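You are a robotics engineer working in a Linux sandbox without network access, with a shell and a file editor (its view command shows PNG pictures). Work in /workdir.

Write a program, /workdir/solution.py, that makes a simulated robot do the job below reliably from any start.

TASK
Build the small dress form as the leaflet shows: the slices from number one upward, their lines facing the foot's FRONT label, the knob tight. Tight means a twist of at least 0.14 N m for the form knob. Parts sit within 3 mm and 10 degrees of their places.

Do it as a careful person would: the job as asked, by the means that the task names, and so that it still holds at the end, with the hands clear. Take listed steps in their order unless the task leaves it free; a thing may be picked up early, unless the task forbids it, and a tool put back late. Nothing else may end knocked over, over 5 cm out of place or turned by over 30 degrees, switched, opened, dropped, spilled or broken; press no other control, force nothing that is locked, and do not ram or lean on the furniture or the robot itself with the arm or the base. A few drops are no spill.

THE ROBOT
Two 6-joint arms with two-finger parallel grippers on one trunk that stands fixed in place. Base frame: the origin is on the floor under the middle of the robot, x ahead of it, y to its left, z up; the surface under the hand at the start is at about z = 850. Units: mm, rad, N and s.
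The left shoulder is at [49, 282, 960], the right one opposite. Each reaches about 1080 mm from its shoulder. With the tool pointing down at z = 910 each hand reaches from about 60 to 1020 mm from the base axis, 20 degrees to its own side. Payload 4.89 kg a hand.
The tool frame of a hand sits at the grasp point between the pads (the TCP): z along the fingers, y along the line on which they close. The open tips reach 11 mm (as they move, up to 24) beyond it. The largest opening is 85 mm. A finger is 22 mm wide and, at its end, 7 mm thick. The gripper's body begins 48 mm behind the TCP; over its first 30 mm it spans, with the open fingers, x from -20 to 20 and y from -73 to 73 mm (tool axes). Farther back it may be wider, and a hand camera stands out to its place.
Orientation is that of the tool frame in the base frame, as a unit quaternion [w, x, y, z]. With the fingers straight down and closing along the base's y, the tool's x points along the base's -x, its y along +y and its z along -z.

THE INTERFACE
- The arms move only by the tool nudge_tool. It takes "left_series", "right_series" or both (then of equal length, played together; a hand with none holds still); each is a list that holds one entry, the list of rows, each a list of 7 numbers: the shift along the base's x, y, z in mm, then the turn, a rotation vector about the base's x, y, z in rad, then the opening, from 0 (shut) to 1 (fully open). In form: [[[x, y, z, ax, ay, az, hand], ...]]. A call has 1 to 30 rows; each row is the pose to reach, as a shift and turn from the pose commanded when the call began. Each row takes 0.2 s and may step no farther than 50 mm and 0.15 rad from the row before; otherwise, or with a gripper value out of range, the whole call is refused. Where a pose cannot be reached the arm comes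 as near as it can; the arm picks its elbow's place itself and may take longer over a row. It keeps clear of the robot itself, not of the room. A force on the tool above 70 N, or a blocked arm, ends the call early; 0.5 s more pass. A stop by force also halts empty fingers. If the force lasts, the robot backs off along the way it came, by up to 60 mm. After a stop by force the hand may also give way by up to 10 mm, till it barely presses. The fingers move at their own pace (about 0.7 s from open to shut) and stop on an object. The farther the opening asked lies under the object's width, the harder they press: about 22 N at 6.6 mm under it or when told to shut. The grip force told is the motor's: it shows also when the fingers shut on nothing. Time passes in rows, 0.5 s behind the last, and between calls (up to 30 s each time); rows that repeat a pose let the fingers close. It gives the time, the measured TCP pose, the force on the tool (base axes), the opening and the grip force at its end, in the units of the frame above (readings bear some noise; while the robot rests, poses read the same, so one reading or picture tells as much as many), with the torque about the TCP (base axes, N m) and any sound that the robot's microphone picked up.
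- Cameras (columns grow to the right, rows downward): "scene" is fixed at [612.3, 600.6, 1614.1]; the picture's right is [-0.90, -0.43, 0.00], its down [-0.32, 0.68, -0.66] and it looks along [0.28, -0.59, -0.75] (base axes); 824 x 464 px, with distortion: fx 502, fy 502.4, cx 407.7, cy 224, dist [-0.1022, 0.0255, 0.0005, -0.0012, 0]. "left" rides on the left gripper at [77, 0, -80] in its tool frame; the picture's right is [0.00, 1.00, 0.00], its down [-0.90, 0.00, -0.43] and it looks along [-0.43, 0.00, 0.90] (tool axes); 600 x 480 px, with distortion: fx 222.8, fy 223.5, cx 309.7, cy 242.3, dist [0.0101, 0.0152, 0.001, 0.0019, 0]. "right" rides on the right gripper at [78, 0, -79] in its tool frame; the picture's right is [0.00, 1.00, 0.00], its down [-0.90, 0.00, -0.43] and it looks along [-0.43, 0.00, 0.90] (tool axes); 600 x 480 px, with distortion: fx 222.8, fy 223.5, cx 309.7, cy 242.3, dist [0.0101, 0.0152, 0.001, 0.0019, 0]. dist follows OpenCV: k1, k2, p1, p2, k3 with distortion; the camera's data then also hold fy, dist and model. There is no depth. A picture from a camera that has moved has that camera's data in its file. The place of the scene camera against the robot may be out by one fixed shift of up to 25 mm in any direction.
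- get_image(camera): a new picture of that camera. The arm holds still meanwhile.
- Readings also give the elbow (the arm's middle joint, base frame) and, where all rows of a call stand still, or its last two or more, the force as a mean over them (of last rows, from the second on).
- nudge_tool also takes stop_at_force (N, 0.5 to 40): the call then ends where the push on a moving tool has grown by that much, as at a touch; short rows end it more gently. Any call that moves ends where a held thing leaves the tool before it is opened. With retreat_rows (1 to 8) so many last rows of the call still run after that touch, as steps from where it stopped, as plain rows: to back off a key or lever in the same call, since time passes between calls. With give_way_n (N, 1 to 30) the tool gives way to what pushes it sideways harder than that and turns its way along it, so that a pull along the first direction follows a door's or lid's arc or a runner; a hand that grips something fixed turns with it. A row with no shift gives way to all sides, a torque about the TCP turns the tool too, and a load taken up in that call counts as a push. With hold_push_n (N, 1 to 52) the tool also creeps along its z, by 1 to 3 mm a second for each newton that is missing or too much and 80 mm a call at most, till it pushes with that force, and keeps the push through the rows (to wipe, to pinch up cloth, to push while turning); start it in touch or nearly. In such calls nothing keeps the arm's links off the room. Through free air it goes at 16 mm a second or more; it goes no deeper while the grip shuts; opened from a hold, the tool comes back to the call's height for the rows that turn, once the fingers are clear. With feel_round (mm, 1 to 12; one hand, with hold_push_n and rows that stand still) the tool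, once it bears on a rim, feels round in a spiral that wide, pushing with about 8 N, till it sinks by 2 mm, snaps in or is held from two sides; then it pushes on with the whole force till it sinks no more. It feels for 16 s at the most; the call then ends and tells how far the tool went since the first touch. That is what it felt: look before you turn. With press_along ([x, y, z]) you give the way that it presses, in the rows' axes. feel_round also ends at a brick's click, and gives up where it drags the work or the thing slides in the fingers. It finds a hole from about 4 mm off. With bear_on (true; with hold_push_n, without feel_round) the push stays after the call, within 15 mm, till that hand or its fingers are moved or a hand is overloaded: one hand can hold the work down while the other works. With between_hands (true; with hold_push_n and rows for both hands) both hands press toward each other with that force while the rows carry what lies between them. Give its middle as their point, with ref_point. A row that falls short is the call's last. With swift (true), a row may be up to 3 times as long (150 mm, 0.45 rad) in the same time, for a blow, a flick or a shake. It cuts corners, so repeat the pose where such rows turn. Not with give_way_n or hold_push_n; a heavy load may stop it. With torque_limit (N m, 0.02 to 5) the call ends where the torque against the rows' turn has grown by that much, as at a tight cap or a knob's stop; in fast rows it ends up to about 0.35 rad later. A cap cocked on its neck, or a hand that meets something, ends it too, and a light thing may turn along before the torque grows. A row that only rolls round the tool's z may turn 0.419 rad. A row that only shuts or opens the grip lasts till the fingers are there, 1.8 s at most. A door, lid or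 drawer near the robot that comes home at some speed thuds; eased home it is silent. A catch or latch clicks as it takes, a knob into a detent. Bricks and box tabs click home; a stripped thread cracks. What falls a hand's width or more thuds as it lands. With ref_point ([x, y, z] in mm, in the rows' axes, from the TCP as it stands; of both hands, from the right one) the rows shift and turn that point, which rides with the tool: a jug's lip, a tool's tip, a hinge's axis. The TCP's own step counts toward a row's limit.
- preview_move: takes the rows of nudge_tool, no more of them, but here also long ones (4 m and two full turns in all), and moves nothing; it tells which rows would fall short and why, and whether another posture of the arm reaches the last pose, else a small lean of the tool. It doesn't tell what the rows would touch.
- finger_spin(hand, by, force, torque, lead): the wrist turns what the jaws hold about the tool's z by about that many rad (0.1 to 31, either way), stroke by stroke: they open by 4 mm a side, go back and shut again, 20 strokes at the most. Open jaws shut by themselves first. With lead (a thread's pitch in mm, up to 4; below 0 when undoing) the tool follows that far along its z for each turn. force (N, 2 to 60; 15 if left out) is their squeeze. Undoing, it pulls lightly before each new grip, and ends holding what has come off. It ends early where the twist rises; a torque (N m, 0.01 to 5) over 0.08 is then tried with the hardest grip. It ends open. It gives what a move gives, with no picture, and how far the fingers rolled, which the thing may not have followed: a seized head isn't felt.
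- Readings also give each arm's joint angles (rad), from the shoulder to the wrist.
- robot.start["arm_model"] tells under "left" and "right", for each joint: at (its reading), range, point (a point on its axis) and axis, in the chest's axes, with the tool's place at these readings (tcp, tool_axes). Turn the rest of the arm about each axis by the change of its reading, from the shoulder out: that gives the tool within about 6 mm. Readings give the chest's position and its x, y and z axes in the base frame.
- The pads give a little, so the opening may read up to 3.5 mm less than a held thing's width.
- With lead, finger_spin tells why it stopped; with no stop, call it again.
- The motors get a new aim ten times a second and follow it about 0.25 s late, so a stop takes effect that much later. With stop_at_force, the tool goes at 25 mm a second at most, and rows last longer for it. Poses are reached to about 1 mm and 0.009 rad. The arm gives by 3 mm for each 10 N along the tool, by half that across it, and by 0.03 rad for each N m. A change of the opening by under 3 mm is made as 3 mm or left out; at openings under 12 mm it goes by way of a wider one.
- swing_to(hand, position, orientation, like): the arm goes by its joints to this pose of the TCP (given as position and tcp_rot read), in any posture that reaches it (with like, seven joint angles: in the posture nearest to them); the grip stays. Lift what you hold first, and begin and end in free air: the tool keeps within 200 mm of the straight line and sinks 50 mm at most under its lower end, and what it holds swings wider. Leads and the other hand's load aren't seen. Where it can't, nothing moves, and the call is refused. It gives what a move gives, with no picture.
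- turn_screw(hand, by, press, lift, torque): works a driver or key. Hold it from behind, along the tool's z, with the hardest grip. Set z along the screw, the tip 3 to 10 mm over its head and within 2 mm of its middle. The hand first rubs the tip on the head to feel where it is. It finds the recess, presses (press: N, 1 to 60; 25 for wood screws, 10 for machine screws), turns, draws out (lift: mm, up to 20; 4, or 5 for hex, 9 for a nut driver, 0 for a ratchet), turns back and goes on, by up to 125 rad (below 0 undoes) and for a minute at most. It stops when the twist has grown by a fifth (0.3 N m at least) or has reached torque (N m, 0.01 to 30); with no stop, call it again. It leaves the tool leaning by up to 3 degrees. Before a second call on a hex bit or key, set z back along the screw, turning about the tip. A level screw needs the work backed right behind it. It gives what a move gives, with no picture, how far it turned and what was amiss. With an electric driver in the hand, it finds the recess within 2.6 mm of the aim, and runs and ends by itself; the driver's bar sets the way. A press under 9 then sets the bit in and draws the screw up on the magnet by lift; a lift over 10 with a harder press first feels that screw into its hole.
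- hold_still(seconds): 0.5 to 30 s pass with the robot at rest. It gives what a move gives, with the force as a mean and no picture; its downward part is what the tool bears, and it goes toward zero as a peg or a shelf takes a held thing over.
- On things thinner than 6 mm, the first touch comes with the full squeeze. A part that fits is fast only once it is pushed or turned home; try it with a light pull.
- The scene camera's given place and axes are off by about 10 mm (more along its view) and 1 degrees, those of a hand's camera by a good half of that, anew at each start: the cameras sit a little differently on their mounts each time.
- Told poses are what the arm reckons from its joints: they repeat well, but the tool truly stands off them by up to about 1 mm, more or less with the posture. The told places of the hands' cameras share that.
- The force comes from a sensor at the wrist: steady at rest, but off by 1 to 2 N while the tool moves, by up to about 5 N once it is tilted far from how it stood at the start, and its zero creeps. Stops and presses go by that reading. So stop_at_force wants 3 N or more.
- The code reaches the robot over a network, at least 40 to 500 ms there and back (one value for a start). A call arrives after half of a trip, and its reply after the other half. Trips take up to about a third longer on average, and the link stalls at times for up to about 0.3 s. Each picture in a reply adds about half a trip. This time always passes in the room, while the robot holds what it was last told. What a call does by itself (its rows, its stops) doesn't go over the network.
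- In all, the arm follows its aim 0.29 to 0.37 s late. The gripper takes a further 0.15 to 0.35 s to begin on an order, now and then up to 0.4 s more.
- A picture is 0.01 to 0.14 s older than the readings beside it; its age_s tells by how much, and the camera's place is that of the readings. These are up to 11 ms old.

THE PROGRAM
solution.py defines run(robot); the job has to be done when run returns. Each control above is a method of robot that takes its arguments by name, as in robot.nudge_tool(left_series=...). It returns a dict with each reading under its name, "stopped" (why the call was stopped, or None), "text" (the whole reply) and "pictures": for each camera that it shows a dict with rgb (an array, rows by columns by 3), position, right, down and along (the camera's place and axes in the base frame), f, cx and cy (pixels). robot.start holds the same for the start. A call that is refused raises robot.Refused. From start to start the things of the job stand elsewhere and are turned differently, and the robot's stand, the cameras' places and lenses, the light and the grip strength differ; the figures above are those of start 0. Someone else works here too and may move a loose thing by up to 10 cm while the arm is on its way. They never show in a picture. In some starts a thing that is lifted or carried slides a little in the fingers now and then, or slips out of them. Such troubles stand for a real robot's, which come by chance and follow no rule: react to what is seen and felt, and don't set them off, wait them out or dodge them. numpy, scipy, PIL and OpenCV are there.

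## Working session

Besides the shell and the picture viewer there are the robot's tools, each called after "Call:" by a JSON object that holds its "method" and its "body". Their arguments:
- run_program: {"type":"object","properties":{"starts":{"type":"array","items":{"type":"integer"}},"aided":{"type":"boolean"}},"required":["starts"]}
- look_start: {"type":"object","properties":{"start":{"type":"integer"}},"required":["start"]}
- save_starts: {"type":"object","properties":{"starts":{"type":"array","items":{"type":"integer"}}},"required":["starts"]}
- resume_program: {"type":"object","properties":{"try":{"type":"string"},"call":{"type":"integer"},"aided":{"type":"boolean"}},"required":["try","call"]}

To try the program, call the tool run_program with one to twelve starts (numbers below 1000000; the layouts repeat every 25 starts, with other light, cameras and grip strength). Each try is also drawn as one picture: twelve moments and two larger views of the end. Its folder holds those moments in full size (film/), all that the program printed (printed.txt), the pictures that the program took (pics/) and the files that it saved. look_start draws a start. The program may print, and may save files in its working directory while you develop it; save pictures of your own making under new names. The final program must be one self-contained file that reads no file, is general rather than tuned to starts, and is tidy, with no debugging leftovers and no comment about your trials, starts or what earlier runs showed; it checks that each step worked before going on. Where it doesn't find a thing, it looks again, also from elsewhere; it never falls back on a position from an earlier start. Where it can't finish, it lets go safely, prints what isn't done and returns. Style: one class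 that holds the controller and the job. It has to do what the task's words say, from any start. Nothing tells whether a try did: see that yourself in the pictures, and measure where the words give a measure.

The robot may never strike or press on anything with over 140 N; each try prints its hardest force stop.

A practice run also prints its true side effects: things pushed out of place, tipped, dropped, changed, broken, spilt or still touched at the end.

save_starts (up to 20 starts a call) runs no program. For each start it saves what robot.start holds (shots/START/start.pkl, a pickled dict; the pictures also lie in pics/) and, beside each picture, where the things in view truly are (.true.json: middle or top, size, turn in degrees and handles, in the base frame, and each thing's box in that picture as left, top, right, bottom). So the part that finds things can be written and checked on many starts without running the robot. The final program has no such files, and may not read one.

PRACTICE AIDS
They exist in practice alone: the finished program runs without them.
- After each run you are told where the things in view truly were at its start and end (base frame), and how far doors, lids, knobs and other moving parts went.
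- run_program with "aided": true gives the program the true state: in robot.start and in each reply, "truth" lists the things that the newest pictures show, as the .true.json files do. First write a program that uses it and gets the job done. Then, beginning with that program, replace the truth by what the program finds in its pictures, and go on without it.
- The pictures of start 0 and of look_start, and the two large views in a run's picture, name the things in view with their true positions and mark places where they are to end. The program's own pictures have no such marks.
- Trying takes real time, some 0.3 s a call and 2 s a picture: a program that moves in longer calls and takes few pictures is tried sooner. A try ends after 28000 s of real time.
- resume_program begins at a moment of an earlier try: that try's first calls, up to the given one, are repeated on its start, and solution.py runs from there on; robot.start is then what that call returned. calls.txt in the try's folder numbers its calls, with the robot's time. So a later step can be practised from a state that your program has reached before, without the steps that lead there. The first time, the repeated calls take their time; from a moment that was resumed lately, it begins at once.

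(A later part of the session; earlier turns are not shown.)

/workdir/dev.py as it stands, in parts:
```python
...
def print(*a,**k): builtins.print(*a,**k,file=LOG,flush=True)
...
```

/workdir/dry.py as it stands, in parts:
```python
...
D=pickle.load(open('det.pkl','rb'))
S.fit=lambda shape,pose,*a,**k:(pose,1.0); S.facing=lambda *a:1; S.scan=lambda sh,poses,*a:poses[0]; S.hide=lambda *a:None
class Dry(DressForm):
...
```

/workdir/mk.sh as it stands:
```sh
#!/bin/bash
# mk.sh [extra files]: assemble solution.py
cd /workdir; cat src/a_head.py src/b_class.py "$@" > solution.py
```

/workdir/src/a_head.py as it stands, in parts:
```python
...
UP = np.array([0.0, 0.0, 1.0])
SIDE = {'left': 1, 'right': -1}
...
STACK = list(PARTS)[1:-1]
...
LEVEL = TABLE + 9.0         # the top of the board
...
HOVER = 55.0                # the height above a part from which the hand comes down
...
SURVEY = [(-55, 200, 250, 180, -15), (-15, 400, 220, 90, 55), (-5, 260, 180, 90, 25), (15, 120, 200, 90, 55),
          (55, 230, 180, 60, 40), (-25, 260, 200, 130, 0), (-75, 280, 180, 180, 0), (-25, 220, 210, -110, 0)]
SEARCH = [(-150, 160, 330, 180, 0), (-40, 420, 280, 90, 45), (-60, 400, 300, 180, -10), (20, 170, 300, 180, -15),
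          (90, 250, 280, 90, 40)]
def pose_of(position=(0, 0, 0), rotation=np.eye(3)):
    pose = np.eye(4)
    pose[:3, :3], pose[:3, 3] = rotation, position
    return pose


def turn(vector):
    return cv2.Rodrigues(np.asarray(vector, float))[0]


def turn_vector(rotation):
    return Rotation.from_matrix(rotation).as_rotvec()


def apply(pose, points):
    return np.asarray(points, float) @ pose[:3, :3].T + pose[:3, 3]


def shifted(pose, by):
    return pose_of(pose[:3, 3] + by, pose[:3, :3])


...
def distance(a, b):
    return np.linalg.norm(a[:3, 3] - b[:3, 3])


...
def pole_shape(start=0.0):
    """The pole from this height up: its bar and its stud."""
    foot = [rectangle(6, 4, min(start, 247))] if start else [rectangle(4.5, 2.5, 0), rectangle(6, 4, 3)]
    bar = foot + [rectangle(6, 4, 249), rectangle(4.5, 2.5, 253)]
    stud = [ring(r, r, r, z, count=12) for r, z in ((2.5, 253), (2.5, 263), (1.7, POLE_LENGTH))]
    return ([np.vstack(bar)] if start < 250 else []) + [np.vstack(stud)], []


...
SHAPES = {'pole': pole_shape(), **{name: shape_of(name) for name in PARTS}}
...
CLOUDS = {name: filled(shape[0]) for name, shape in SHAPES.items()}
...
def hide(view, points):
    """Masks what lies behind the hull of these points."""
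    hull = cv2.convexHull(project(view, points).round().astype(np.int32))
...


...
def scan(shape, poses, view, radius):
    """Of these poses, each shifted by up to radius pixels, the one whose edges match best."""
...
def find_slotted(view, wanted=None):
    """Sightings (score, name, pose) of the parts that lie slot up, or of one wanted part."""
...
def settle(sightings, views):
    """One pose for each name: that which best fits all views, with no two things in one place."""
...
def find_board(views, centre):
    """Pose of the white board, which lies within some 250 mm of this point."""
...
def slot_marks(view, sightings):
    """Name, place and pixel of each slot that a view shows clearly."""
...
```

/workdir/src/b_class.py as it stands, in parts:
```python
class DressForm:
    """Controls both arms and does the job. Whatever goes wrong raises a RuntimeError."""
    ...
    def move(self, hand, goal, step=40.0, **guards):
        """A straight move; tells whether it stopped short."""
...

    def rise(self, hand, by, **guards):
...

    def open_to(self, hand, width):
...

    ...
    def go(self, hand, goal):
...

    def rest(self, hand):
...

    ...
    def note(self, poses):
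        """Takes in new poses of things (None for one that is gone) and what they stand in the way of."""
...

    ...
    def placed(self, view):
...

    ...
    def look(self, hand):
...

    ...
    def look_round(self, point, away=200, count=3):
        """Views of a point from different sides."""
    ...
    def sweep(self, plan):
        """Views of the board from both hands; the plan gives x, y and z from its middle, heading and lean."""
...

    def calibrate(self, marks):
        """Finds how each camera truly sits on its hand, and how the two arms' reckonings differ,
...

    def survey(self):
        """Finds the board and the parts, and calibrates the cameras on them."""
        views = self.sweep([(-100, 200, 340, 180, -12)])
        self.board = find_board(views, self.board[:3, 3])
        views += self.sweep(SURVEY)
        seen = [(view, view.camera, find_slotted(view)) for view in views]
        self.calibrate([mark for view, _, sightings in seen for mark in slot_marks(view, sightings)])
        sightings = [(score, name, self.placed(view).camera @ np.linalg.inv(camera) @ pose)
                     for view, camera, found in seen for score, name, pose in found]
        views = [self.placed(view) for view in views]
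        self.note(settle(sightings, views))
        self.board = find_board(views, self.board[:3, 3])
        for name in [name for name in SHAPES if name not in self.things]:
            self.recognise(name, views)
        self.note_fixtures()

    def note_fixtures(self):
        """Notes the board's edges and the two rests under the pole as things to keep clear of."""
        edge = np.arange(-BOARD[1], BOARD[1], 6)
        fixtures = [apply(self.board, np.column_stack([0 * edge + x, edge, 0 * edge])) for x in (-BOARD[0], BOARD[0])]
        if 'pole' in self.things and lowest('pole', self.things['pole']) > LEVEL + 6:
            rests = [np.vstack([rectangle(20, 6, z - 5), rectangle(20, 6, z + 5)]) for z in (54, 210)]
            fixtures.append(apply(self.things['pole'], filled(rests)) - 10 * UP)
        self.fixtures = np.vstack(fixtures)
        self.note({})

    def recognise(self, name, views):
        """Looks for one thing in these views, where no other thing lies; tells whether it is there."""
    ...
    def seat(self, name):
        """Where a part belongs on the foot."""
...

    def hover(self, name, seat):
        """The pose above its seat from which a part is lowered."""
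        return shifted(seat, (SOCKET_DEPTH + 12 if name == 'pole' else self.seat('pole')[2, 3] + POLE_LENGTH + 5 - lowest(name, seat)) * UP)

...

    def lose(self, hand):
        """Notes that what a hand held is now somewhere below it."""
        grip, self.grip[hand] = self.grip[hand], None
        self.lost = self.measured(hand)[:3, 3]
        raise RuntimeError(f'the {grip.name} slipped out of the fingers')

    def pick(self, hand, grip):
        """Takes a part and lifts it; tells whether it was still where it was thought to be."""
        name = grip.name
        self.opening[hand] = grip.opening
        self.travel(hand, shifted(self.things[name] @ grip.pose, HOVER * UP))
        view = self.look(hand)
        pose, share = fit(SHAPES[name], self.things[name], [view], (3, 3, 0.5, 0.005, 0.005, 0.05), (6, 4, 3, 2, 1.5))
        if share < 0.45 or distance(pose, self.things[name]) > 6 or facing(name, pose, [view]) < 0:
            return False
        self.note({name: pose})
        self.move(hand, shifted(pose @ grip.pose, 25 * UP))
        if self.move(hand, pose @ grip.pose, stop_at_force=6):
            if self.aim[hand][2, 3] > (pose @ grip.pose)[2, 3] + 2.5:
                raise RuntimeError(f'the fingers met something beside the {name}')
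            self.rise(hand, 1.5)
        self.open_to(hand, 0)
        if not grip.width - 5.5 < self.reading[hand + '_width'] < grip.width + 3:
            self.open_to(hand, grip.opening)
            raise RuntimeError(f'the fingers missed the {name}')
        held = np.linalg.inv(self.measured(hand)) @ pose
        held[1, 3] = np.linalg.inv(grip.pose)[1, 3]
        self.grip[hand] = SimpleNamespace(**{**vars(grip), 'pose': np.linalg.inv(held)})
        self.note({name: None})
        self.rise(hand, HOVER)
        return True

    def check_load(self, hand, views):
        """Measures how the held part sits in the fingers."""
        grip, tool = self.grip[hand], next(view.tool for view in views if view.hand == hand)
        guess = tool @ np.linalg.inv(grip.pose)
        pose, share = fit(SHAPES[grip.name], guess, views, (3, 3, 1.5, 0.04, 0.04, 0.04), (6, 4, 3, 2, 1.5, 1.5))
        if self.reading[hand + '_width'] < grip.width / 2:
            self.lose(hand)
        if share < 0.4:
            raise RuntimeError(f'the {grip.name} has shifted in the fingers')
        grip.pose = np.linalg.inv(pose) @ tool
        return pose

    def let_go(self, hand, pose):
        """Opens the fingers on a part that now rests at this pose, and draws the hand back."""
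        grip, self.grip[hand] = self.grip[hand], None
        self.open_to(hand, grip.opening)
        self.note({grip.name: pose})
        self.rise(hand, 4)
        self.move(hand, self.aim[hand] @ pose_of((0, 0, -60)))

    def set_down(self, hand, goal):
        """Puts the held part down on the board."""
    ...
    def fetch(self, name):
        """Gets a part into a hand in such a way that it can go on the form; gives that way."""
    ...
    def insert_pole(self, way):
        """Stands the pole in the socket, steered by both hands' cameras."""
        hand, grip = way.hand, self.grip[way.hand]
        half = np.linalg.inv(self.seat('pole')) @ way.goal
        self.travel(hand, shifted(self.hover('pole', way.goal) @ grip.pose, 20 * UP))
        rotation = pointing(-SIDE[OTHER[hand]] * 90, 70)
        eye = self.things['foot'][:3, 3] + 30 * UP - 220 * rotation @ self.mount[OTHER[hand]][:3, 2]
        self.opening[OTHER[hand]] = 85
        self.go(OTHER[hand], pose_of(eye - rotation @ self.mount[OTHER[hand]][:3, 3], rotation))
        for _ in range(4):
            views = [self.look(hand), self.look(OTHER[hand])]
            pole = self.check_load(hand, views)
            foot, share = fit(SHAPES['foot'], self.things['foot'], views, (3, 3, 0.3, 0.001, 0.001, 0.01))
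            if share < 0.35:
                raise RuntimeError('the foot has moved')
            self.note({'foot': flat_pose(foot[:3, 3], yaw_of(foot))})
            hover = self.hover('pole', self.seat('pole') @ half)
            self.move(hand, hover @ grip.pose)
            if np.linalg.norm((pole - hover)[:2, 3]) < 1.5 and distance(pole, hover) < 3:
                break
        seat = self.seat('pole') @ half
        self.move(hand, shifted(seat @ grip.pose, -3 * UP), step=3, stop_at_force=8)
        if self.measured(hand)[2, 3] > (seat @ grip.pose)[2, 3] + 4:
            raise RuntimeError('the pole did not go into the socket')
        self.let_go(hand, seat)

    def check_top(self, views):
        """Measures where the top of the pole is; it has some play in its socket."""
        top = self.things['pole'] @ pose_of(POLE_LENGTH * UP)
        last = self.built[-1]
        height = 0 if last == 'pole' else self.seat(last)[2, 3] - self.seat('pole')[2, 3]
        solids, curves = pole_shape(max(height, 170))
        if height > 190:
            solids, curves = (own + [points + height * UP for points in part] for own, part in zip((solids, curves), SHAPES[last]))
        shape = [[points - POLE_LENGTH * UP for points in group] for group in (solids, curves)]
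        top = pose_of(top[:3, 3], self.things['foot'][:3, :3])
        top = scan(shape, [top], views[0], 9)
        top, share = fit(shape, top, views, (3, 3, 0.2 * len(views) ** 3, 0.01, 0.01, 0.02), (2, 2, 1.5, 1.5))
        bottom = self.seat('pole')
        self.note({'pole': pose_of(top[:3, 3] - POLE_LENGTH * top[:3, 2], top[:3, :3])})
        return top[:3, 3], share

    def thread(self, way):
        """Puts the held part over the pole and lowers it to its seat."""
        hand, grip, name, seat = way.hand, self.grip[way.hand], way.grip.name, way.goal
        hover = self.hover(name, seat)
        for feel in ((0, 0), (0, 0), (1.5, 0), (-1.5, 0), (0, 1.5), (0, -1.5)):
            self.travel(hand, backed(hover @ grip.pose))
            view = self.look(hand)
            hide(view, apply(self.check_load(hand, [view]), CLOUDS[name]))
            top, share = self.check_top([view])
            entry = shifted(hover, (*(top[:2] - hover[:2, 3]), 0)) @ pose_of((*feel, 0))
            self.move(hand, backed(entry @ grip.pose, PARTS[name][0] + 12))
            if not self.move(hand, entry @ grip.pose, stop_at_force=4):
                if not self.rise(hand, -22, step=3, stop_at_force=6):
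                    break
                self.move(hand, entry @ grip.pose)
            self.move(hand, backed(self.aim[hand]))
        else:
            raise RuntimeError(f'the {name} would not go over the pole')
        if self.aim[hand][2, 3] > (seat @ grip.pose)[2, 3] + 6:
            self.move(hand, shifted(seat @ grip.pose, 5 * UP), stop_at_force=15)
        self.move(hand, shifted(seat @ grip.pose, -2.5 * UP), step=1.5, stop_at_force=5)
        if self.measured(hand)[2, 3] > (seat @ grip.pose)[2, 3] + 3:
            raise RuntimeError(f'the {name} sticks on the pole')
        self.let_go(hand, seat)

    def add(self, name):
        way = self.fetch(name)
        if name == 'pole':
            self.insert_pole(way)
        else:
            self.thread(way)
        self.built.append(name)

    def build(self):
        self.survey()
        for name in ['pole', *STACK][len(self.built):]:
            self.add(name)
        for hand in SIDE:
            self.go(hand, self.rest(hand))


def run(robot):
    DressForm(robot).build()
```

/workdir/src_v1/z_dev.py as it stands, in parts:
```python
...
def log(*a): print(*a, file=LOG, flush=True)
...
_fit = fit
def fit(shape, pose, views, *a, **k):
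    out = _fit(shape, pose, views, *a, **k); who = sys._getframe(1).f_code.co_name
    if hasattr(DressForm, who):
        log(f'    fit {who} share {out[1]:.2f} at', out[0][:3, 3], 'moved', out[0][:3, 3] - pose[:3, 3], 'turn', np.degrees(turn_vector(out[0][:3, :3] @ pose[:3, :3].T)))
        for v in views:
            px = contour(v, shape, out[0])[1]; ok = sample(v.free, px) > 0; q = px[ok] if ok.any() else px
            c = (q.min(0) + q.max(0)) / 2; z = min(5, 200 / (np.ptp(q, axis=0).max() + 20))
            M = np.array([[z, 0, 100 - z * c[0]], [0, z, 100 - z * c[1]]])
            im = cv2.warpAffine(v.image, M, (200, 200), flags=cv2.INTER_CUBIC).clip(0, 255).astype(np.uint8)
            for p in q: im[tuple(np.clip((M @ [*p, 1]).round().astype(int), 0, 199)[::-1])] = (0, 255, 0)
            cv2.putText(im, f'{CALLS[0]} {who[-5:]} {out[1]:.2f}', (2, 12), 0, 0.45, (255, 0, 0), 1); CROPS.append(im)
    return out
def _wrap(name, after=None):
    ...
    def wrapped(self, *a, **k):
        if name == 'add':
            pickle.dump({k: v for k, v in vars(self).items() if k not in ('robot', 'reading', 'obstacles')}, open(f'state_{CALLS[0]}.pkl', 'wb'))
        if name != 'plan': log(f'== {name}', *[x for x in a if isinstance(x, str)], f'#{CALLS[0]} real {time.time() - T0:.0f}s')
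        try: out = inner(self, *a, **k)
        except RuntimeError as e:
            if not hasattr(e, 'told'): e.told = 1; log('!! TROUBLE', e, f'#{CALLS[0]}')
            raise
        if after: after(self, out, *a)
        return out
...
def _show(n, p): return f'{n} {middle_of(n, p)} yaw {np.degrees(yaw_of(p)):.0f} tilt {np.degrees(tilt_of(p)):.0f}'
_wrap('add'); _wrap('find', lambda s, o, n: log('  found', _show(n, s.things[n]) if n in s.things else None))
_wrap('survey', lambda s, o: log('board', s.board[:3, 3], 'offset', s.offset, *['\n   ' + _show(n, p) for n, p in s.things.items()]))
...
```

```bash
cd /workdir && python3 - <<'E'
s=open('src/b_class.py').read()
def sub(a,b,new):
    global s
    i=s.index(a); j=s.index(b,i) if b else len(s)
    s=s[:i]+new+s[j:]
sub("    def survey(self):","    def note_fixtures",'''    def survey(self):
        """Finds the board and the parts, and calibrates the cameras on them."""
        views = self.sweep([(-100, 200, 340, 180, -12)])
        self.board = find_board(views, self.board[:3, 3])
        views += self.sweep(SURVEY)
        seen = [(view, view.camera, find_slotted(view)) for view in views]
        self.calibrate([mark for view, _, sightings in seen for mark in slot_marks(view, sightings)])
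        sightings = [(score, name, self.placed(view).camera @ np.linalg.inv(camera) @ pose)
                     for view, camera, found in seen for score, name, pose in found]
        self.board = find_board([self.placed(view) for view in views], self.board[:3, 3])
        self.take_stock(sightings, views)
        self.note_fixtures()

    def take_stock(self, sightings, views):
        """Notes afresh where all loose things are."""
        loose = [name for name in SHAPES if name not in self.built and not (name == 'foot' and self.built)]
        self.note({**dict.fromkeys(loose), **settle([sighting for sighting in sightings if sighting[1] in loose], views)})
        for name in [name for name in loose if name not in self.things]:
            self.recognise(name, views)

''')
sub("    def lose(self, hand):","    def pick(",'''    def lose(self, hand):
        grip, self.grip[hand] = self.grip[hand], None
        self.open_to(hand, grip.opening)
        raise RuntimeError(f'the {grip.name} slipped out of the fingers')

''')
s=s.replace("(3, 3, 0.5, 0.005, 0.005, 0.05), (6, 4, 3, 2, 1.5))","(3, 3, 0.05, 0.005, 0.005, 0.05), (6, 4, 3, 2, 1.5))")
s=s.replace("'pose': np.linalg.inv(held)})","'pose': np.linalg.inv(held), 'source': pose})")
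sub("    def check_load(","    def let_go(",'''    def check_load(self, hand, views):
        """Measures how the held part sits in the fingers."""
        grip, view = self.grip[hand], next(view for view in views if view.hand == hand)
        if self.reading[hand + '_width'] < grip.width / 2:
            self.lose(hand)
        shape, guess = SHAPES[grip.name], view.tool @ np.linalg.inv(grip.pose)
        pose, share = fit(shape, guess, views, (2, 2, 0.1 * len(views) ** 4, 0.01, 0.01, 0.02), (4, 3, 2, 1.5, 1.5))
        if share < 0.7 or distance(pose, guess) > 2:
            starts = [scan(shape, [guess @ pose_of(-sink * UP, turn(pitch * grip.pose[:3, 1]))], view, 20)
                      for sink, pitch in product((0, 5), (0, -0.15, 0.15))]
            fits = [fit(shape, start, views, (3, 3, 3, 0.1, 0.1, 0.1), (4, 3, 2, 1.5, 1.5)) for start in starts]
            pose, share = max([(pose, share + 0.08)] + fits, key=lambda result: result[1])
        if share < 0.45:
            raise RuntimeError(f'the {grip.name} has shifted in the fingers')
        grip.pose = np.linalg.inv(pose) @ view.tool
        return pose

''')
s=s.replace("foot, share = fit(SHAPES['foot'], self.things['foot'], views, (3, 3, 0.3, 0.001, 0.001, 0.01))","foot, share = fit(SHAPES['foot'], self.things['foot'], views, (3, 3, 0.01, 0.001, 0.001, 0.01))")
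s=s.replace("        bottom = self.seat('pole')\n","").replace("(3, 3, 0.2 * len(views) ** 3, 0.01, 0.01, 0.02)","(3, 3, 0.02, 0.01, 0.01, 0.02)")
s=s.replace("POLE_LENGTH + 5 - lowest","POLE_LENGTH + 6 - lowest")
sub("        if self.aim[hand][2, 3] > (seat @ grip.pose)[2, 3] + 6:",None,'''        if self.aim[hand][2, 3] > (seat @ grip.pose)[2, 3] + 6:
            self.move(hand, shifted(seat @ grip.pose, 5 * UP), stop_at_force=12)
        self.move(hand, shifted(seat @ grip.pose, -4 * UP), step=1.5, stop_at_force=5)
        self.let_go(hand, seat)
        if not self.is_seated(name, seat, [self.look(hand)]):
            raise RuntimeError(f'the {name} is not on its seat')

    def is_seated(self, name, seat, views):
        """Whether the views show a part on top of what is built."""
        for view in views:
            hide(view, apply(self.things['pole'], np.vstack(pole_shape(seat[2, 3] - self.things['pole'][2, 3] + 8)[0])))
        pose, share = fit(SHAPES[name], seat, views, (2, 2, 0.3, 0.005, 0.005, 0.05))
        return share > 0.4 and distance(pose, seat) < 4.5

    def add(self, name):
        way = self.fetch(name)
        if name == 'pole':
            self.insert_pole(way)
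        else:
            self.thread(way)
        self.built.append(name)

    def recover(self, name):
        """After a mishap with this part: frees the hands and looks again where everything is."""
        for hand in SIDE:
            if self.grip[hand]:
                self.set_down(hand, self.grip[hand].source)
            elif self.aim[hand][2, 3] < LEVEL + HOVER:
                self.rise(hand, HOVER)
        if name in STACK:
            self.note({name: None})
            if self.is_seated(name, self.seat(name), self.look_round(self.seat(name)[:3, 3], count=2)):
                self.note({name: self.seat(name)})
                self.built.append(name)
                return
        views = self.sweep(SURVEY + SEARCH[:1])
        for view, part in product(views, self.built):
            hide(view, apply(self.things[part], CLOUDS[part]))
        self.take_stock([sighting for view in views for sighting in find_slotted(view)], views)

    def build(self):
        self.survey()
        order, mishaps = ['pole', *STACK], 0
        while len(self.built) < len(order):
            name = order[len(self.built)]
            try:
                self.add(name)
            except RuntimeError as mishap:
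                print(mishap)
                mishaps += 1
                if mishaps > 3:
                    raise
                self.recover(name)
        for hand in SIDE:
            self.go(hand, self.rest(hand))


def run(robot):
    DressForm(robot).build()
''')
open('src/b_class.py','w').write(s)
s=open('src/z_dev.py').read()
s=s.replace("_wrap('add');","_wrap('add'); _wrap('recover', lambda s, o, n: log('  stock', *['\\n   ' + _show(n, p) for n, p in s.things.items() if n not in s.built]));")
s=s.replace("if name == 'add':","if name in ('add', 'recover'):")
s=s.replace("""    out = _fit(shape, pose, views, *a, **k); who = sys._getframe(1).f_code.co_name
""","""    out = _fit(shape, pose, views, *a, **k); who = sys._getframe(1).f_code.co_name
    if who == 'check_load' and a[0][3] > 0.05: log(f'    (loose {out[1]:.2f}', out[0][:3, 3], np.degrees(turn_vector(out[0][:3, :3] @ pose[:3, :3].T)), ')'); return out
""")
open('src/z_dev.py','w').write(s)
E
./mk.sh src/z_dev.py && sed -i 's/S.hide=lambda \*a:None/S.hide=lambda *a:None/' dry.py && ./mk.sh && OMP_NUM_THREADS=1 python3 dry.py 0 4 11 && ./mk.sh src/z_dev.py
```

```text
0 12s 335c views16 pole:r30 (route 4 1s) hem plate:l48n s4:l0> s6:l25> neck:r55 (route 3 1s) neck cap:l55 knob:r-42 views9
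4 8s 321c views16 pole:r30 stem:l0> hem plate:l55 neck:r55 neck cap:l55 knob:r-42 views10
11 10s 336c views16 pole:r30 hem plate:l55 s8:l25> s9:r48 s11:r48 neck:r25> neck:r55 neck cap:l55 knob:r-42 views10
```

Call:
{"method": "run_program", "body": {"starts": [4,0]}}

```text
start 4: the program ran to its end; ended at 133 s after 58 calls; force stops 0; side effects: none; picture: runs/021_start4/film.png
truly, at the start (base frame, mm): form pole middle [679.0, -36.0, 875.0], turned 0.0 degrees; form stem middle [893.0, 133.0, 869.0], turned 164.0 degrees; hem plate middle [669.0, 92.0, 864.0], turned -174.0 degrees; black cork slice middle [771.0, -288.0, 865.0], turned -90.0 degrees; purple cork slice middle [861.0, 228.0, 865.0], turned -90.0 degrees; blue cork slice middle [772.0, -404.0, 865.0], turned -90.0 degrees; teal cork slice middle [858.0, 344.0, 865.0], turned -90.0 degrees; green cork slice middle [769.0, -172.0, 865.0], turned -90.0 degrees; yellow cork slice middle [680.0, 228.0, 865.0], turned -90.0 degrees; orange cork slice middle [680.0, -404.0, 865.0], turned -90.0 degrees; red cork slice middle [693.0, 354.0, 865.0], turned 164.0 degrees; pink cork slice middle [853.0, -404.0, 865.0], turned -90.0 degrees; beige cork slice middle [767.0, 228.0, 865.0], turned -90.0 degrees; grey cork slice middle [682.0, -288.0, 865.0], turned -90.0 degrees; cream cork slice middle [771.0, 344.0, 865.0], turned -90.0 degrees; white cork slice middle [858.0, -288.0, 865.0], turned -90.0 degrees
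truly, at the end (base frame, mm): form pole middle [776.0, -53.0, 1015.0], turned 92.0 degrees; form stem middle [893.0, 133.0, 869.0], turned 164.0 degrees; hem plate middle [669.0, 92.0, 864.0], turned -174.0 degrees; black cork slice middle [771.0, -288.0, 865.0], turned -90.0 degrees; purple cork slice middle [861.0, 228.0, 865.0], turned -90.0 degrees; blue cork slice middle [772.0, -404.0, 865.0], turned -90.0 degrees; teal cork slice middle [858.0, 344.0, 865.0], turned -90.0 degrees; green cork slice middle [769.0, -172.0, 865.0], turned -90.0 degrees; yellow cork slice middle [680.0, 228.0, 865.0], turned -90.0 degrees; orange cork slice middle [680.0, -404.0, 865.0], turned -90.0 degrees; red cork slice middle [693.0, 354.0, 865.0], turned 164.0 degrees; pink cork slice middle [853.0, -404.0, 865.0], turned -90.0 degrees; beige cork slice middle [767.0, 228.0, 865.0], turned -90.0 degrees; grey cork slice middle [682.0, -288.0, 865.0], turned -90.0 degrees; cream cork slice middle [771.0, 344.0, 865.0], turned -90.0 degrees; white cork slice middle [858.0, -288.0, 865.0], turned -90.0 degrees
the pole did not go into the socket
ny(self.play(hand, poses[first:first + 30], **guards) for first in range(0, len(poses), 30))
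               ~~~~~~~~~^^^^^^^^^^^^^^^^^^^^^^^^^^^^^^^^^^^^^^^^^
  File "solution.py", line 701, in play
    self.lose(hand)
    ~~~~~~~~~^^^^^^
  File "solution.py", line 1064, in lose
    raise RuntimeError(f'the {grip.name} slipped out of the fingers')
RuntimeError: the pole slipped out of the fingers

calls 58 real 191 built 0

start 0: the program ran to its end; ended at 1524 s after 725 calls; force stops 0; side effects: form cream is still touched; picture: runs/021_start0/film.png
truly, at the start (base frame, mm): form pole middle [729.0, -86.0, 875.0], turned 0.0 degrees; form stem middle [1005.0, 30.0, 860.0], turned -168.0 degrees; hem plate middle [692.0, 99.0, 864.0], turned -180.0 degrees; black cork slice middle [821.0, -338.0, 865.0], turned -90.0 degrees; purple cork slice middle [911.0, 178.0, 865.0], turned -90.0 degrees; blue cork slice middle [822.0, -454.0, 865.0], turned -90.0 degrees; teal cork slice middle [908.0, 277.0, 865.0], turned 22.0 degrees; green cork slice middle [819.0, -222.0, 865.0], turned -90.0 degrees; yellow cork slice middle [713.0, 182.0, 865.0], turned 175.0 degrees; orange cork slice middle [730.0, -454.0, 865.0], turned -90.0 degrees; red cork slice middle [730.0, 294.0, 865.0], turned -90.0 degrees; pink cork slice middle [903.0, -454.0, 865.0], turned -90.0 degrees; beige cork slice middle [817.0, 178.0, 865.0], turned -90.0 degrees; grey cork slice middle [733.0, -321.0, 865.0], turned -76.0 degrees; cream cork slice middle [821.0, 294.0, 865.0], turned -90.0 degrees; white cork slice middle [908.0, -338.0, 865.0], turned -90.0 degrees
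truly, at the end (base frame, mm): form pole middle [855.0, -80.0, 1001.0], turned 92.0 degrees; hem plate middle [855.0, -80.0, 918.0], turned 91.0 degrees; black cork slice middle [856.0, -80.0, 929.0], turned -88.0 degrees; purple cork slice middle [858.0, -80.0, 942.0], turned -89.0 degrees; beige cork slice middle [852.0, -80.0, 1045.0], turned -88.0 degrees; grey cork slice middle [855.0, -80.0, 1058.0], turned -88.0 degrees; cream cork slice middle [849.0, 26.0, 1145.0], turned -88.0 degrees; white cork slice middle [908.0, -338.0, 865.0], turned -90.0 degrees; form neck middle [988.0, -365.0, 862.0], turned 143.0 degrees; brass neck cap middle [994.0, 144.0, 854.0], turned 81.0 degrees; form knob middle [908.0, -250.0, 871.0], turned -90.0 degrees; dress form foot middle [855.0, -80.0, 876.0], turned -90.0 degrees; dress form kit board middle [820.0, -80.0, 860.0], turned -90.0 degrees; dress form leaflet middle [1188.0, 130.0, 983.0], turned -90.0 degrees
the slice 4 slipped out of the fingers
the slice 12 would not go over the pole
the slice 12 would not go over the pole
the slice 12 would not go over the pole
d
    self.add(name)
    ~~~~~~~~^^^^^^
  File "solution.py", line 1307, in wrapped
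    try: out = inner(self, *a, **k)
               ~~~~~^^^^^^^^^^^^^^^
  File "solution.py", line 1224, in add
    self.thread(way)
    ~~~~~~~~~~~^^^^^
  File "solution.py", line 1204, in thread
    raise RuntimeError(f'the {name} would not go over the pole')
RuntimeError: the slice 12 would not go over the pole

calls 725 real 2671 built 14
```

```bash
cd /workdir; sed -n '/== add pole/,$p' runs/021_start4/log.txt | cut -c1-330 | head -42; echo; grep -E "^==|TROUBLE|plan" runs/021_start0/log.txt | cut -c1-120 | paste -sd' ' | fold -w 4000
```

```text
== add pole #40 real 110s
  plan pole right lean 30 open 28.00000000000003 final
  #41 103s go<travel<pick r [678.2 -43.2 944.9] F [0.1 0.7 0.1] T [-0.13, -0.07, -0.04] w 28.3 
  #42 pic right
    fit pick share 0.78 at [678.6  97.4 874.2] moved [-0.3  1.   0. ] turn [-0. -0. -0.]
  #43 105s pick<fetch<add r [678.7 -42.8 914.5] F [ 0.6 -0.   0.1] T [-0.11, 0.06, 0.0] w 28.3 
  #44 107s pick<fetch<add r [679.  -42.6 889.6] F [0.8 0.3 0.6] T [-0.12, 0.06, 0.02] w 28.3 
  #45 109s open_to<pick<fetch r [679.  -42.5 889.7] F [0.7 0.3 0.7] T [-0.09, 0.06, 0.02] w 12.0 
  #46 110s rise<pick<fetch r [678.8 -42.6 945.4] F [ 0.3  0.2 -0.5] T [-0.07, 0.01, -0.01] w 12.0 
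  #47 115s go<travel<insert_pole r [ 790.4  -29.5 1065. ] F [-1.8  1.5  0.7] T [-0.06, 0.08, -0.22] w 12.0 
  #48 120s go<insert_pole<add l [803.9  76.6 980.4] F [ 0.9 -3.2 -3.3] T [-0.4, -0.01, -0.04] w 85.2 
  #49 pic right
  #50 pic left
    fit check_load share 0.83 at [805.5 -29.6 925.5] moved [-0.1  0.9  0.5] turn [-0.2  0.4 -0. ]
    fit insert_pole share 0.42 at [804.6 -28.3 893. ] moved [-0.3  1.3 -0. ] turn [ 0.  0. -0.]
  #51 121s insert_pole<add<build r [ 788.8  -29.3 1044.1] F [-1.5  0.6  0.7] T [0.0, 0.09, -0.09] w 12.0 
  #52 pic right
  #53 pic left
    fit check_load share 0.87 at [804.7 -28.6 905.1] moved [-0.4  0.   0.2] turn [ 0. -0.  0.]
    fit insert_pole share 0.42 at [804.6 -28.3 893. ] moved [-0.  0. -0.] turn [ 0.  0. -0.]
  #54 123s insert_pole<add<build r [ 789.8  -28.8 1044.2] F [-1.9  1.1  0.7] T [-0.04, 0.05, -0.15] w 12.0 
  #55 125s insert_pole<add<build r [ 789.6  -28.9 1031.6] F [-1.   1.   2.3] T [-0.01, 0.08, -0.15] w 12.0 stopped in row 8 (right hand): the force on the tool changed by as much as was asked; the commanded pose now lies on the row's line, as far along as the tool got
!! TROUBLE the pole did not go into the socket #55
== recover pole #55 real 171s
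  #56 129s go<travel<set_down l [ 449.5  400.3 1150. ] F [-0.4 -0.3 -0.2] T [0.13, -0.03, 0.0] w 85.2 
  #57 131s go<travel<set_down r [742.  -34.3 994.5] F [-1.2  1.   0.8] T [-0.08, -0.09, -0.09] w 0.0 stopped in row 8 (right hand): the held thing left the tool; the commanded pose is now the measured one
  #58 133s open_to<lose<go r [741.9 -34.5 994.4] F [-0.5  0.7  1. ] T [-0.05, -0.01, -0.07] w 28.1 
!! TROUBLE the pole slipped out of the fingers #58
Traceback (most recent call last):
  File "solution.py", line 1251, in build
    self.add(name)
    ~~~~~~~~^^^^^^
  File "solution.py", line 1307, in wrapped
    try: out = inner(self, *a, **k)
               ~~~~~^^^^^^^^^^^^^^^
  File "solution.py", line 1222, in add
    self.insert_pole(way)
    ~~~~~~~~~~~~~~~~^^^^^
  File "solution.py", line 1169, in insert_pole
    raise RuntimeError('the pole did not go into the socket')
RuntimeError: the pole did not go into the socket


== survey #0 real 0s == add pole #40 real 107s   plan pole right lean 30 open 28.00000000000003 final == add stem #58 real 180s   plan stem left lean 55 open 42.4 final == add hem plate #81 real 274s   plan hem plate left lean 25 open 66.0 stage [746.  76. 869.]   plan hem plate left lean 55 open 66.0 final == add slice 1 #126 real 426s   plan slice 1 right lean 55 open 70.3 final == add slice 2 #179 real 610s   plan slice 2 left lean 55 open 73.0 final == add slice 3 #197 real 688s   plan slice 3 right lean 55 open 71.0 final == add slice 4 #229 real 824s   plan slice 4 left lean 0 open 66.0 stage [746.   76.  872.4] !! TROUBLE the slice 4 slipped out of the fingers #237 == recover slice 4 #237 real 848s == add slice 4 #279 real 948s   plan slice 4 left lean 0 open 66.0 stage [746.   76.  872.4]   plan slice 4 left lean 55 open 66.0 final == add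 slice 5 #310 real 1093s   plan slice 5 right lean 55 open 60.0 final == add slice 6 #335 real 1220s   plan slice 6 left lean 25 open 57.0 stage [746.  156.  872.4]   plan slice 6 left lean 55 open 57.0 final == add slice 7 #365 real 1373s   plan slice 7 right lean 55 open 59.2 final == add slice 8 #383 real 1442s   plan slice 8 left lean 55 open 63.7 final == add slice 9 #401 real 1535s   plan slice 9 right lean 55 open 72.0 final == add slice 10 #447 real 1727s   plan slice 10 left lean 55 open 72.0 final == add slice 11 #465 real 1816s   plan slice 11 right lean 55 open 66.0 final == add slice 12 #483 real 1866s   plan slice 12 left lean 55 open 58.0 final !! TROUBLE the slice 12 would not go over the pole #532 == recover slice 12 #532 real 2042s == add slice 12 #580 real 2158s   plan slice 12 left lean 55 open 58.0 final !! TROUBLE the slice 12 would not go over the pole #629 == recover slice 12 #629 real 2353s == add slice 12 #676 real 2467s   plan slice 12 left lean 55 open 58.0 final !! TROUBLE the slice 12 would not go over the pole #725
```

View /workdir/runs/021_start4/fits.png

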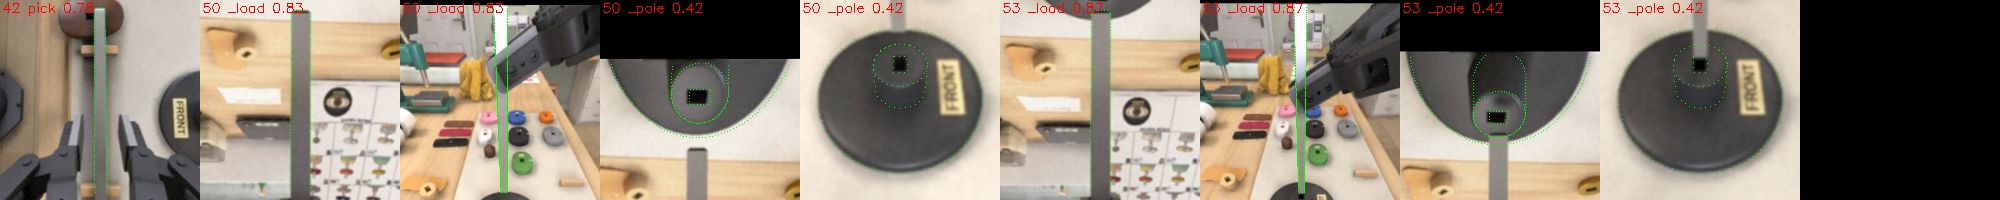

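```bash
cd /workdir && cat > lg.sh <<'E'
#!/bin/bash
# lg.sh dir from to
awk -v a=$2 -v b=$3 '{ if (match($0,/^  #[0-9]+/)) n=substr($0,4,RLENGTH-3)+0; if (n>=a && n<=b) print }' runs/$1/log.txt | sed -e 's/stopped in row \([0-9]*\) ([a-z]* hand): the force.*/STOP\1/' -e 's/<add<build//; s/<fetch<add//; s/<travel//; s/  */ /g' | grep -v ' pic ' | if [ -z "$4" ]; then sed 's/ T \[[^]]*\]//'; else cat; fi | cut -c1-200
E
chmod +x lg.sh; ./lg.sh 021_start0 126 180; ./lg.sh 021_start0 229 238;  ./lg.sh 021_start0 483 506
```

```text
 fit is_seated share 0.88 at [854.5 -79.8 922.8] moved [-0.4 0. -0.2] turn [ 0. -0. -0.3]
== add slice 1 #126 real 426s
 plan slice 1 right lean 55 open 70.3 final
 #127 306s go<pick l [ 449.3 399.9 1149.8] F [0.1 0.5 0.1] w 66.8 
 #128 310s go<pick r [ 822. -346. 936.9] F [-2. -0.6 -0.9] w 70.3 
 fit pick share 0.99 at [ 819.9 -337.8 872.1] moved [-0.3 0.2 -0. ] turn [-0.2 0.1 0.1]
 #130 312s pick r [ 821.2 -344.7 906.5] F [-2.4 -0.9 -0.8] w 70.3 
 #131 314s pick r [ 821.5 -345.5 882.3] F [-2.5 -1.1 -0.5] w 70.3 
 #132 317s open_to<pick<fetch r [ 821.5 -345.5 882.4] F [-2.4 -1.2 -0.4] w 53.5 
 #133 318s rise<pick<fetch r [ 821.6 -345.7 937.2] F [-2.7 -0.7 -1.1] w 53.5 
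 #134 321s go<thread r [ 859.8 -187.2 1162.2] F [-2.4 -0.3 -0.1] w 53.5 
 fit check_load share 0.69 at [ 858.5 -179. 1152.2] moved [-0.3 0.1 -0.1] turn [-1.2 0.4 -0.3]
 (loose 0.92 [ 858.9 -179.5 1150.1] [ 2.2 0.7 -0. ] )
 (loose 0.93 [ 859. -179.3 1150.4] [10. 2. -0.4] )
 (loose 0.92 [ 858.8 -179.6 1149.9] [-5.9 -0. 0. ] )
 (loose 0.92 [ 858.8 -179.5 1149.9] [2.6 0.2 0.1] )
 (loose 0.92 [ 858.9 -179.4 1150.2] [10.5 1.3 -0.2] )
 (loose 0.92 [ 858.8 -179.6 1149.7] [-5.4 -0.5 0.1] )
 fit check_top share 0.65 at [ 855.2 -84. 1133. ] moved [-0.4 -1.8 -0. ] turn [-0. -0. -0.3]
 #136 323s thread r [ 857.3 -144.8 1164.5] F [-2.1 -0.8 -0.9] w 53.5 
 #137 326s thread r [ 856.6 -90.9 1164.8] F [-2.3 -1.2 -0.9] w 53.5 
 #138 328s rise<thread<add r [ 856.3 -90.6 1159.4] F [-2.7 -0.7 0.4] w 53.5 STOP5
 #139 330s thread r [ 856.7 -91.6 1164. ] F [-2.6 -0.7 -1.2] w 53.5 
 #140 331s thread r [ 858.4 -191.9 1164.4] F [-2.8 -1. -1.2] w 53.5 
 #141 333s go<thread r [ 857.7 -187.7 1164.3] F [-2.3 -0.9 -1.2] w 53.5 
 fit check_load share 0.46 at [ 856.3 -182.9 1152.2] moved [-0.8 -3.1 -0.1] turn [-0.3 0.3 1.5]
 (loose 0.90 [ 857.4 -183.2 1149.5] [ 0.1 0.1 -0.1] )
 (loose 0.92 [ 857.5 -183. 1149.8] [ 7.9 1.5 -0.2] )
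 (loose 0.89 [ 857.3 -185.7 1148.2] [ 0.4 -2. 0.7] )
 (loose 0.90 [ 857.3 -183.2 1149.4] [ 0.3 -0.2 -0.1] )
 (loose 0.91 [ 857.3 -183. 1149.6] [8.1 0.6 0.1] )
 (loose 0.89 [ 857.2 -185.6 1148.1] [ 0.2 -3.1 0.6] )
 fit check_top share 0.76 at [ 854.7 -84.1 1133. ] moved [-0.5 -0.2 -0. ] turn [-0. -0.2 -0.5]
 #143 335s thread r [ 855.5 -142.7 1167.3] F [-2.3 -1. -1.2] w 53.5 
 #144 338s thread r [ 855. -88.8 1166.5] F [-2.3 -0.9 -1. ] w 53.5 
 #145 340s rise<thread<add r [ 855.2 -88.2 1159.2] F [-2.4 -0.7 0.4] w 53.5 STOP6
 #146 342s thread r [ 855.6 -88.6 1166.7] F [-2.7 -1. -1.2] w 53.5 
 #147 343s thread r [ 856.6 -189. 1166.9] F [-2.8 -1. -1.4] w 53.5 
 #148 345s go<thread r [ 856.7 -184.4 1166.7] F [-2.8 -1. -1.4] w 53.5 
 fit check_load share 0.93 at [ 856.7 -179.9 1152.2] moved [ 0. 0. -0.] turn [0. 0.1 0. ]
 fit check_top share 0.69 at [ 854.7 -86. 1133. ] moved [-0.1 1.4 0. ] turn [ 0. -0.1 -0.3]
 #150 346s thread r [ 855.9 -145.6 1167.5] F [-2.2 -0.7 -1.3] w 53.5 
 #151 350s thread r [ 855.8 -92.2 1167.1] F [-2.5 -1.1 -1.3] w 53.5 
 #152 352s rise<thread<add r [ 855.4 -91.9 1159.4] F [-2.3 -1. 0.5] w 53.5 STOP6
 #153 353s thread r [ 855.5 -92. 1166.3] F [-2.4 -0.6 -1.4] w 53.5 
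 #154 355s thread r [ 856.3 -191.4 1166.5] F [-2.5 -1.1 -1.3] w 53.5 
 #155 356s go<thread r [ 856.8 -184.1 1166.3] F [-2. -0.9 -1.1] w 53.5 
 fit check_load share 0.93 at [ 856.7 -179.9 1152. ] moved [ 0. 0. -0.] turn [-0.1 0. -0. ]
 fit check_top share 0.69 at [ 855.1 -86.3 1133. ] moved [0.3 1.3 0. ] turn [-0. -0.1 -0.2]
 #157 358s thread r [ 856.4 -142.8 1167.3] F [-2.3 -0.8 -1.5] w 53.5 
 #158 362s thread r [ 855.6 -89.1 1166.8] F [-2.4 -0.8 -1.4] w 53.5 
 #159 364s rise<thread<add r [ 855.4 -89.1 1159.2] F [-2.7 -1.2 0.4] w 53.5 STOP6
 #160 365s thread r [ 856. -88.9 1166.7] F [-2.2 -0.9 -1. ] w 53.5 
 #161 367s thread r [ 857.2 -189. 1166.9] F [-3. -0.9 -1.1] w 53.5 
 #162 368s go<thread r [ 857.1 -184.1 1166.7] F [-2.7 -0.8 -0.9] w 53.5 
 fit check_load share 0.93 at [ 857.1 -179.8 1152.1] moved [-0. -0. 0.] turn [0.1 0. 0. ]
 fit check_top share 0.85 at [ 855.4 -78. 1133. ] moved [ 0.5 0.1 -0. ] turn [ 0. -0. -0.4]
 #164 370s thread r [ 858.2 -136. 1166.5] F [-2.4 -1. -0.8] w 53.5 
 #165 374s thread r [ 857.2 -81.7 1166.7] F [-2.7 -1.2 -1. ] w 53.5 
 #166 375s rise<thread<add r [ 856.7 -81.9 1159.1] F [-3.1 -1. -0.2] w 53.5 STOP6
 #167 377s thread r [ 858. -82. 1166.9] F [-2.6 -0.6 -1.5] w 53.5 
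 #168 379s thread r [ 859.5 -182.2 1166.7] F [-3. -1.1 -1.3] w 53.5 
 #169 380s go<thread r [ 857.3 -183.6 1167.1] F [-2.4 -0.8 -0.9] w 53.5 
 fit check_load share 0.91 at [ 857.1 -179.7 1152.5] moved [ 0. -0.3 -0. ] turn [-0.4 -0. 0. ]
 fit check_top share 0.82 at [ 855.4 -77.8 1133. ] moved [-0. 0.2 -0. ] turn [ 0. -0. -0.4]
 #171 382s thread r [ 854.8 -135.7 1167. ] F [-2.2 -1.3 -1.1] w 53.5 
 #172 385s thread r [ 855.1 -82.3 1166.8] F [-2.2 -0.9 -1.6] w 53.5 
 #173 388s rise<thread<add r [ 855.1 -82.3 1144.5] F [-2.4 -0.9 -1.1] w 53.5 
 #174 397s thread r [856.1 -83.2 956.8] F [-2.3 -0.9 -1. ] w 53.5 
 #175 400s thread r [855.9 -83.8 949.6] F [-3.2 -1. 3.5] w 53.5 STOP9
 #176 402s open_to<let_go<thread r [855.8 -83.7 949.6] F [-2.6 -1.2 -0.6] w 70.8 
 #177 403s rise<let_go<thread r [855.9 -84. 953.1] F [-3. -1. -1.1] w 70.8 
 #178 405s let_go<thread<add r [ 856.5 -132.7 987.9] F [-3. -1. -1.3] w 70.8 
 fit is_seated share 0.71 at [855.9 -79.6 936. ] moved [ 1.1 0.2 -0.4] turn [-0.2 0. -0.1]
== add slice 2 #179 real 610s
 plan slice 2 left lean 55 open 73.0 final
 #180 409s go<pick r [ 450.5 -400. 1149.8] F [-0.4 -0.8 0. ] w 70.8 
 fit is_seated share 0.78 at [856.2 -80.2 962.7] moved [ 1.3 -0.4 -0.5] turn [-0.3 0. 0.4]
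== add slice 4 #229 real 824s
 plan slice 4 left lean 0 open 66.0 stage [746. 76. 872.4]
 #230 520s go<pick r [ 450.4 -399.9 1149.6] F [-0.9 -0.4 -0.3] w 71.6 
 #231 524s go<pick l [906.9 276.1 937.1] F [0.6 0.1 0.4] w 65.9 
 fit pick share 0.94 at [907.8 275.9 872.1] moved [ 0. -0.2 -0. ] turn [-0.1 0.3 0.3]
 #233 526s pick l [907. 276.4 907.2] F [0.5 0. 0.1] w 65.9 
 #234 528s pick l [907. 276.2 882.1] F [0.2 0. 0.3] w 65.9 
 #235 531s open_to<pick<fetch l [907. 276.1 882.2] F [0.1 0. 0.4] w 50.0 
 #236 532s rise<pick<fetch l [907. 276.3 937.2] F [-0.3 0.2 0.1] w 34.9 stopped in row 4 (left hand): the held thing left the tool; the commanded pose is now the measured one
 #237 534s open_to<lose<rise l [907.1 276.3 937.1] F [ 0.3 0.3 -0.1] w 66.4 
!! TROUBLE the slice 4 slipped out of the fingers #237
== recover slice 4 #237 real 848s
 #238 536s open_to<look_from<look_round l [907.1 276.2 937.1] F [ 0.3 0.3 -0. ] w 85.3 
 fit is_seated share 0.54 at [ 853.9 -80.3 1070.3] moved [-0.9 -0.6 -0.1] turn [-0. -0. 3.]
== add slice 12 #483 real 1866s
 plan slice 12 left lean 55 open 58.0 final
 #484 1072s go<pick r [ 450.7 -400. 1149.9] F [-0.4 -0.5 -0.6] w 65.9 
 #485 1076s go<pick l [820.2 303.3 940.4] F [ 1.5 -2.2 0.1] w 58.0 
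 fit pick share 0.97 at [820. 293.5 872.1] moved [ 0.1 0. -0. ] turn [ 0.1 -0. 0.1]
 #487 1078s pick l [820.5 303.3 910.9] F [ 1. -2.1 0.4] w 58.0 
 #488 1080s pick l [820.6 303.4 885.9] F [ 1. -2.4 0.2] w 58.0 
 #489 1082s open_to<pick<fetch l [820.6 303.5 886. ] F [ 0.9 -2.5 0.4] w 41.6 
 #490 1084s rise<pick<fetch l [820.5 303.4 940.6] F [ 0.5 -2.4 -0.1] w 41.6 
 #491 1087s go<thread l [ 850.7 29.7 1166.4] F [ 1. -2.2 0.2] w 41.6 
 fit check_load share 0.93 at [ 850. 19.6 1151.8] moved [ 0.2 -0.2 -0.1] turn [ 0.5 -0. -0.1]
 fit check_top share 0.77 at [ 854.5 -76.2 1133. ] moved [ 0.1 1.9 -0. ] turn [0.2 0. 0.4]
 #493 1089s thread l [ 851.9 -8.9 1165.8] F [ 1.3 -2.3 0.2] w 41.6 
 #494 1092s thread l [ 854.3 -65.6 1166.3] F [ 1. -1.8 -0.2] w 41.6 
 #495 1094s rise<thread<add l [ 854.2 -65.7 1159.8] F [ 0.9 -2.3 0.9] w 41.6 STOP6
 #496 1096s thread l [ 854.4 -65.5 1165.6] F [ 1. -2.2 -0.1] w 41.6 
 #497 1097s thread l [ 849.9 34.5 1165.9] F [ 0.8 -2. -0.4] w 41.6 
 #498 1099s go<thread l [ 850.4 30.8 1166. ] F [ 0.9 -1.9 0.2] w 41.6 
 fit check_load share 0.95 at [ 849.8 20.3 1151.4] moved [-0. -0. -0.] turn [ 0.2 -0. -0. ]
 fit check_top share 0.83 at [ 854.4 -74.9 1133. ] moved [-0.1 -0.4 -0. ] turn [-0.3 -0. 0.3]
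 #500 1100s thread l [ 851.5 -7.6 1165.6] F [ 0.9 -2.2 0.3] w 41.6 
 #501 1104s thread l [ 853.9 -64.4 1165.3] F [ 1.1 -1.8 -0.1] w 41.6 
 #502 1106s rise<thread<add l [ 853.8 -64.4 1159.6] F [ 1.1 -1.9 1.1] w 41.6 STOP6
 #503 1107s thread l [ 854.5 -63.7 1165.6] F [ 0.7 -1.7 -0.1] w 41.6 
 #504 1109s thread l [ 849.5 35.7 1165.3] F [ 0.5 -2.4 -0.1] w 41.6 
 #505 1110s go<thread l [ 850.6 30.9 1165.6] F [ 0.7 -2. 0.2] w 41.6 
 fit check_load share 0.96 at [ 849.8 20.6 1151.1] moved [ 0. -0. -0.] turn [0. 0. 0.]
 fit check_top share 0.73 at [ 854.4 -74.9 1133. ] moved [-0. 0. -0.] turn [-0.3 0.2 0.4]
```

```bash
cd /workdir && grep -E "fit (check_top|is_seated|check_load|pick)|== add" runs/021_start0/log.txt | sed 's/  */ /g; s/fit //; s/share //' | awk '/== add/{printf "\n%s %s:", $3,$4; next} {printf " %s%s", substr($1,length($1)-2), $2}' ; python3 -c "
import cv2
im=cv2.imread('runs/021_start0/fits.png'); print(im.shape); cv2.imwrite('pics/a.png',im[:1000]); cv2.imwrite('pics/b.png',im[1800:2800])"
```

```text
pole #40: ick0.72 oad0.87 oad0.84
stem #58: ick0.82 oad0.81 top0.86 ted0.69
hem plate: ick0.86 oad0.49 ick0.97 oad0.97 top0.70 oad0.98 top0.80 oad0.57 top0.70 ted0.88
slice 1: ick0.99 oad0.69 top0.65 oad0.46 top0.76 oad0.93 top0.69 oad0.93 top0.69 oad0.93 top0.85 oad0.91 top0.82 ted0.71
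slice 2: ick1.00 oad1.00 top0.83 ted0.77
slice 3: ick0.98 oad0.99 top0.76 oad1.00 top0.71 oad0.99 top0.72 ted0.78
slice 4: ick0.94 ted0.64
slice 4: ick0.96 oad0.82 ick1.00 oad0.98 top0.77 ted0.75
slice 5: ick0.94 oad0.91 top0.85 oad0.90 top0.88 ted0.61
slice 6: ick0.91 oad0.98 ick0.99 oad0.98 top0.82 ted0.76
slice 7: ick0.98 oad0.97 top0.83 ted0.73
slice 8: ick1.00 oad0.98 top0.88 ted0.67
slice 9: ick0.95 oad0.95 top0.71 oad0.96 top0.80 oad0.96 top0.79 oad0.96 top0.86 oad0.95 top0.81 ted0.61
slice 10: ick0.91 oad0.99 top0.86 ted0.51
slice 11: ick0.68 oad0.95 top0.84 ted0.54
slice 12: ick0.97 oad0.93 top0.77 oad0.95 top0.83 oad0.96 top0.73 oad0.76 top0.80 oad0.85 top0.78 oad0.87 top0.74 oad0.79 ted0.36
slice 12: ick0.97 oad0.94 top0.75 oad0.94 top0.77 oad0.95 top0.74 oad0.94 top0.78 oad0.95 top0.79 oad0.73 top0.74 oad0.75 ted0.40
slice 12: ick1.00 oad0.91 top0.78 oad0.94 top0.65 oad0.94 top0.70 oad0.93 top0.76 oad0.95 top0.75 oad0.95 top0.77(2800, 2000, 3)
```

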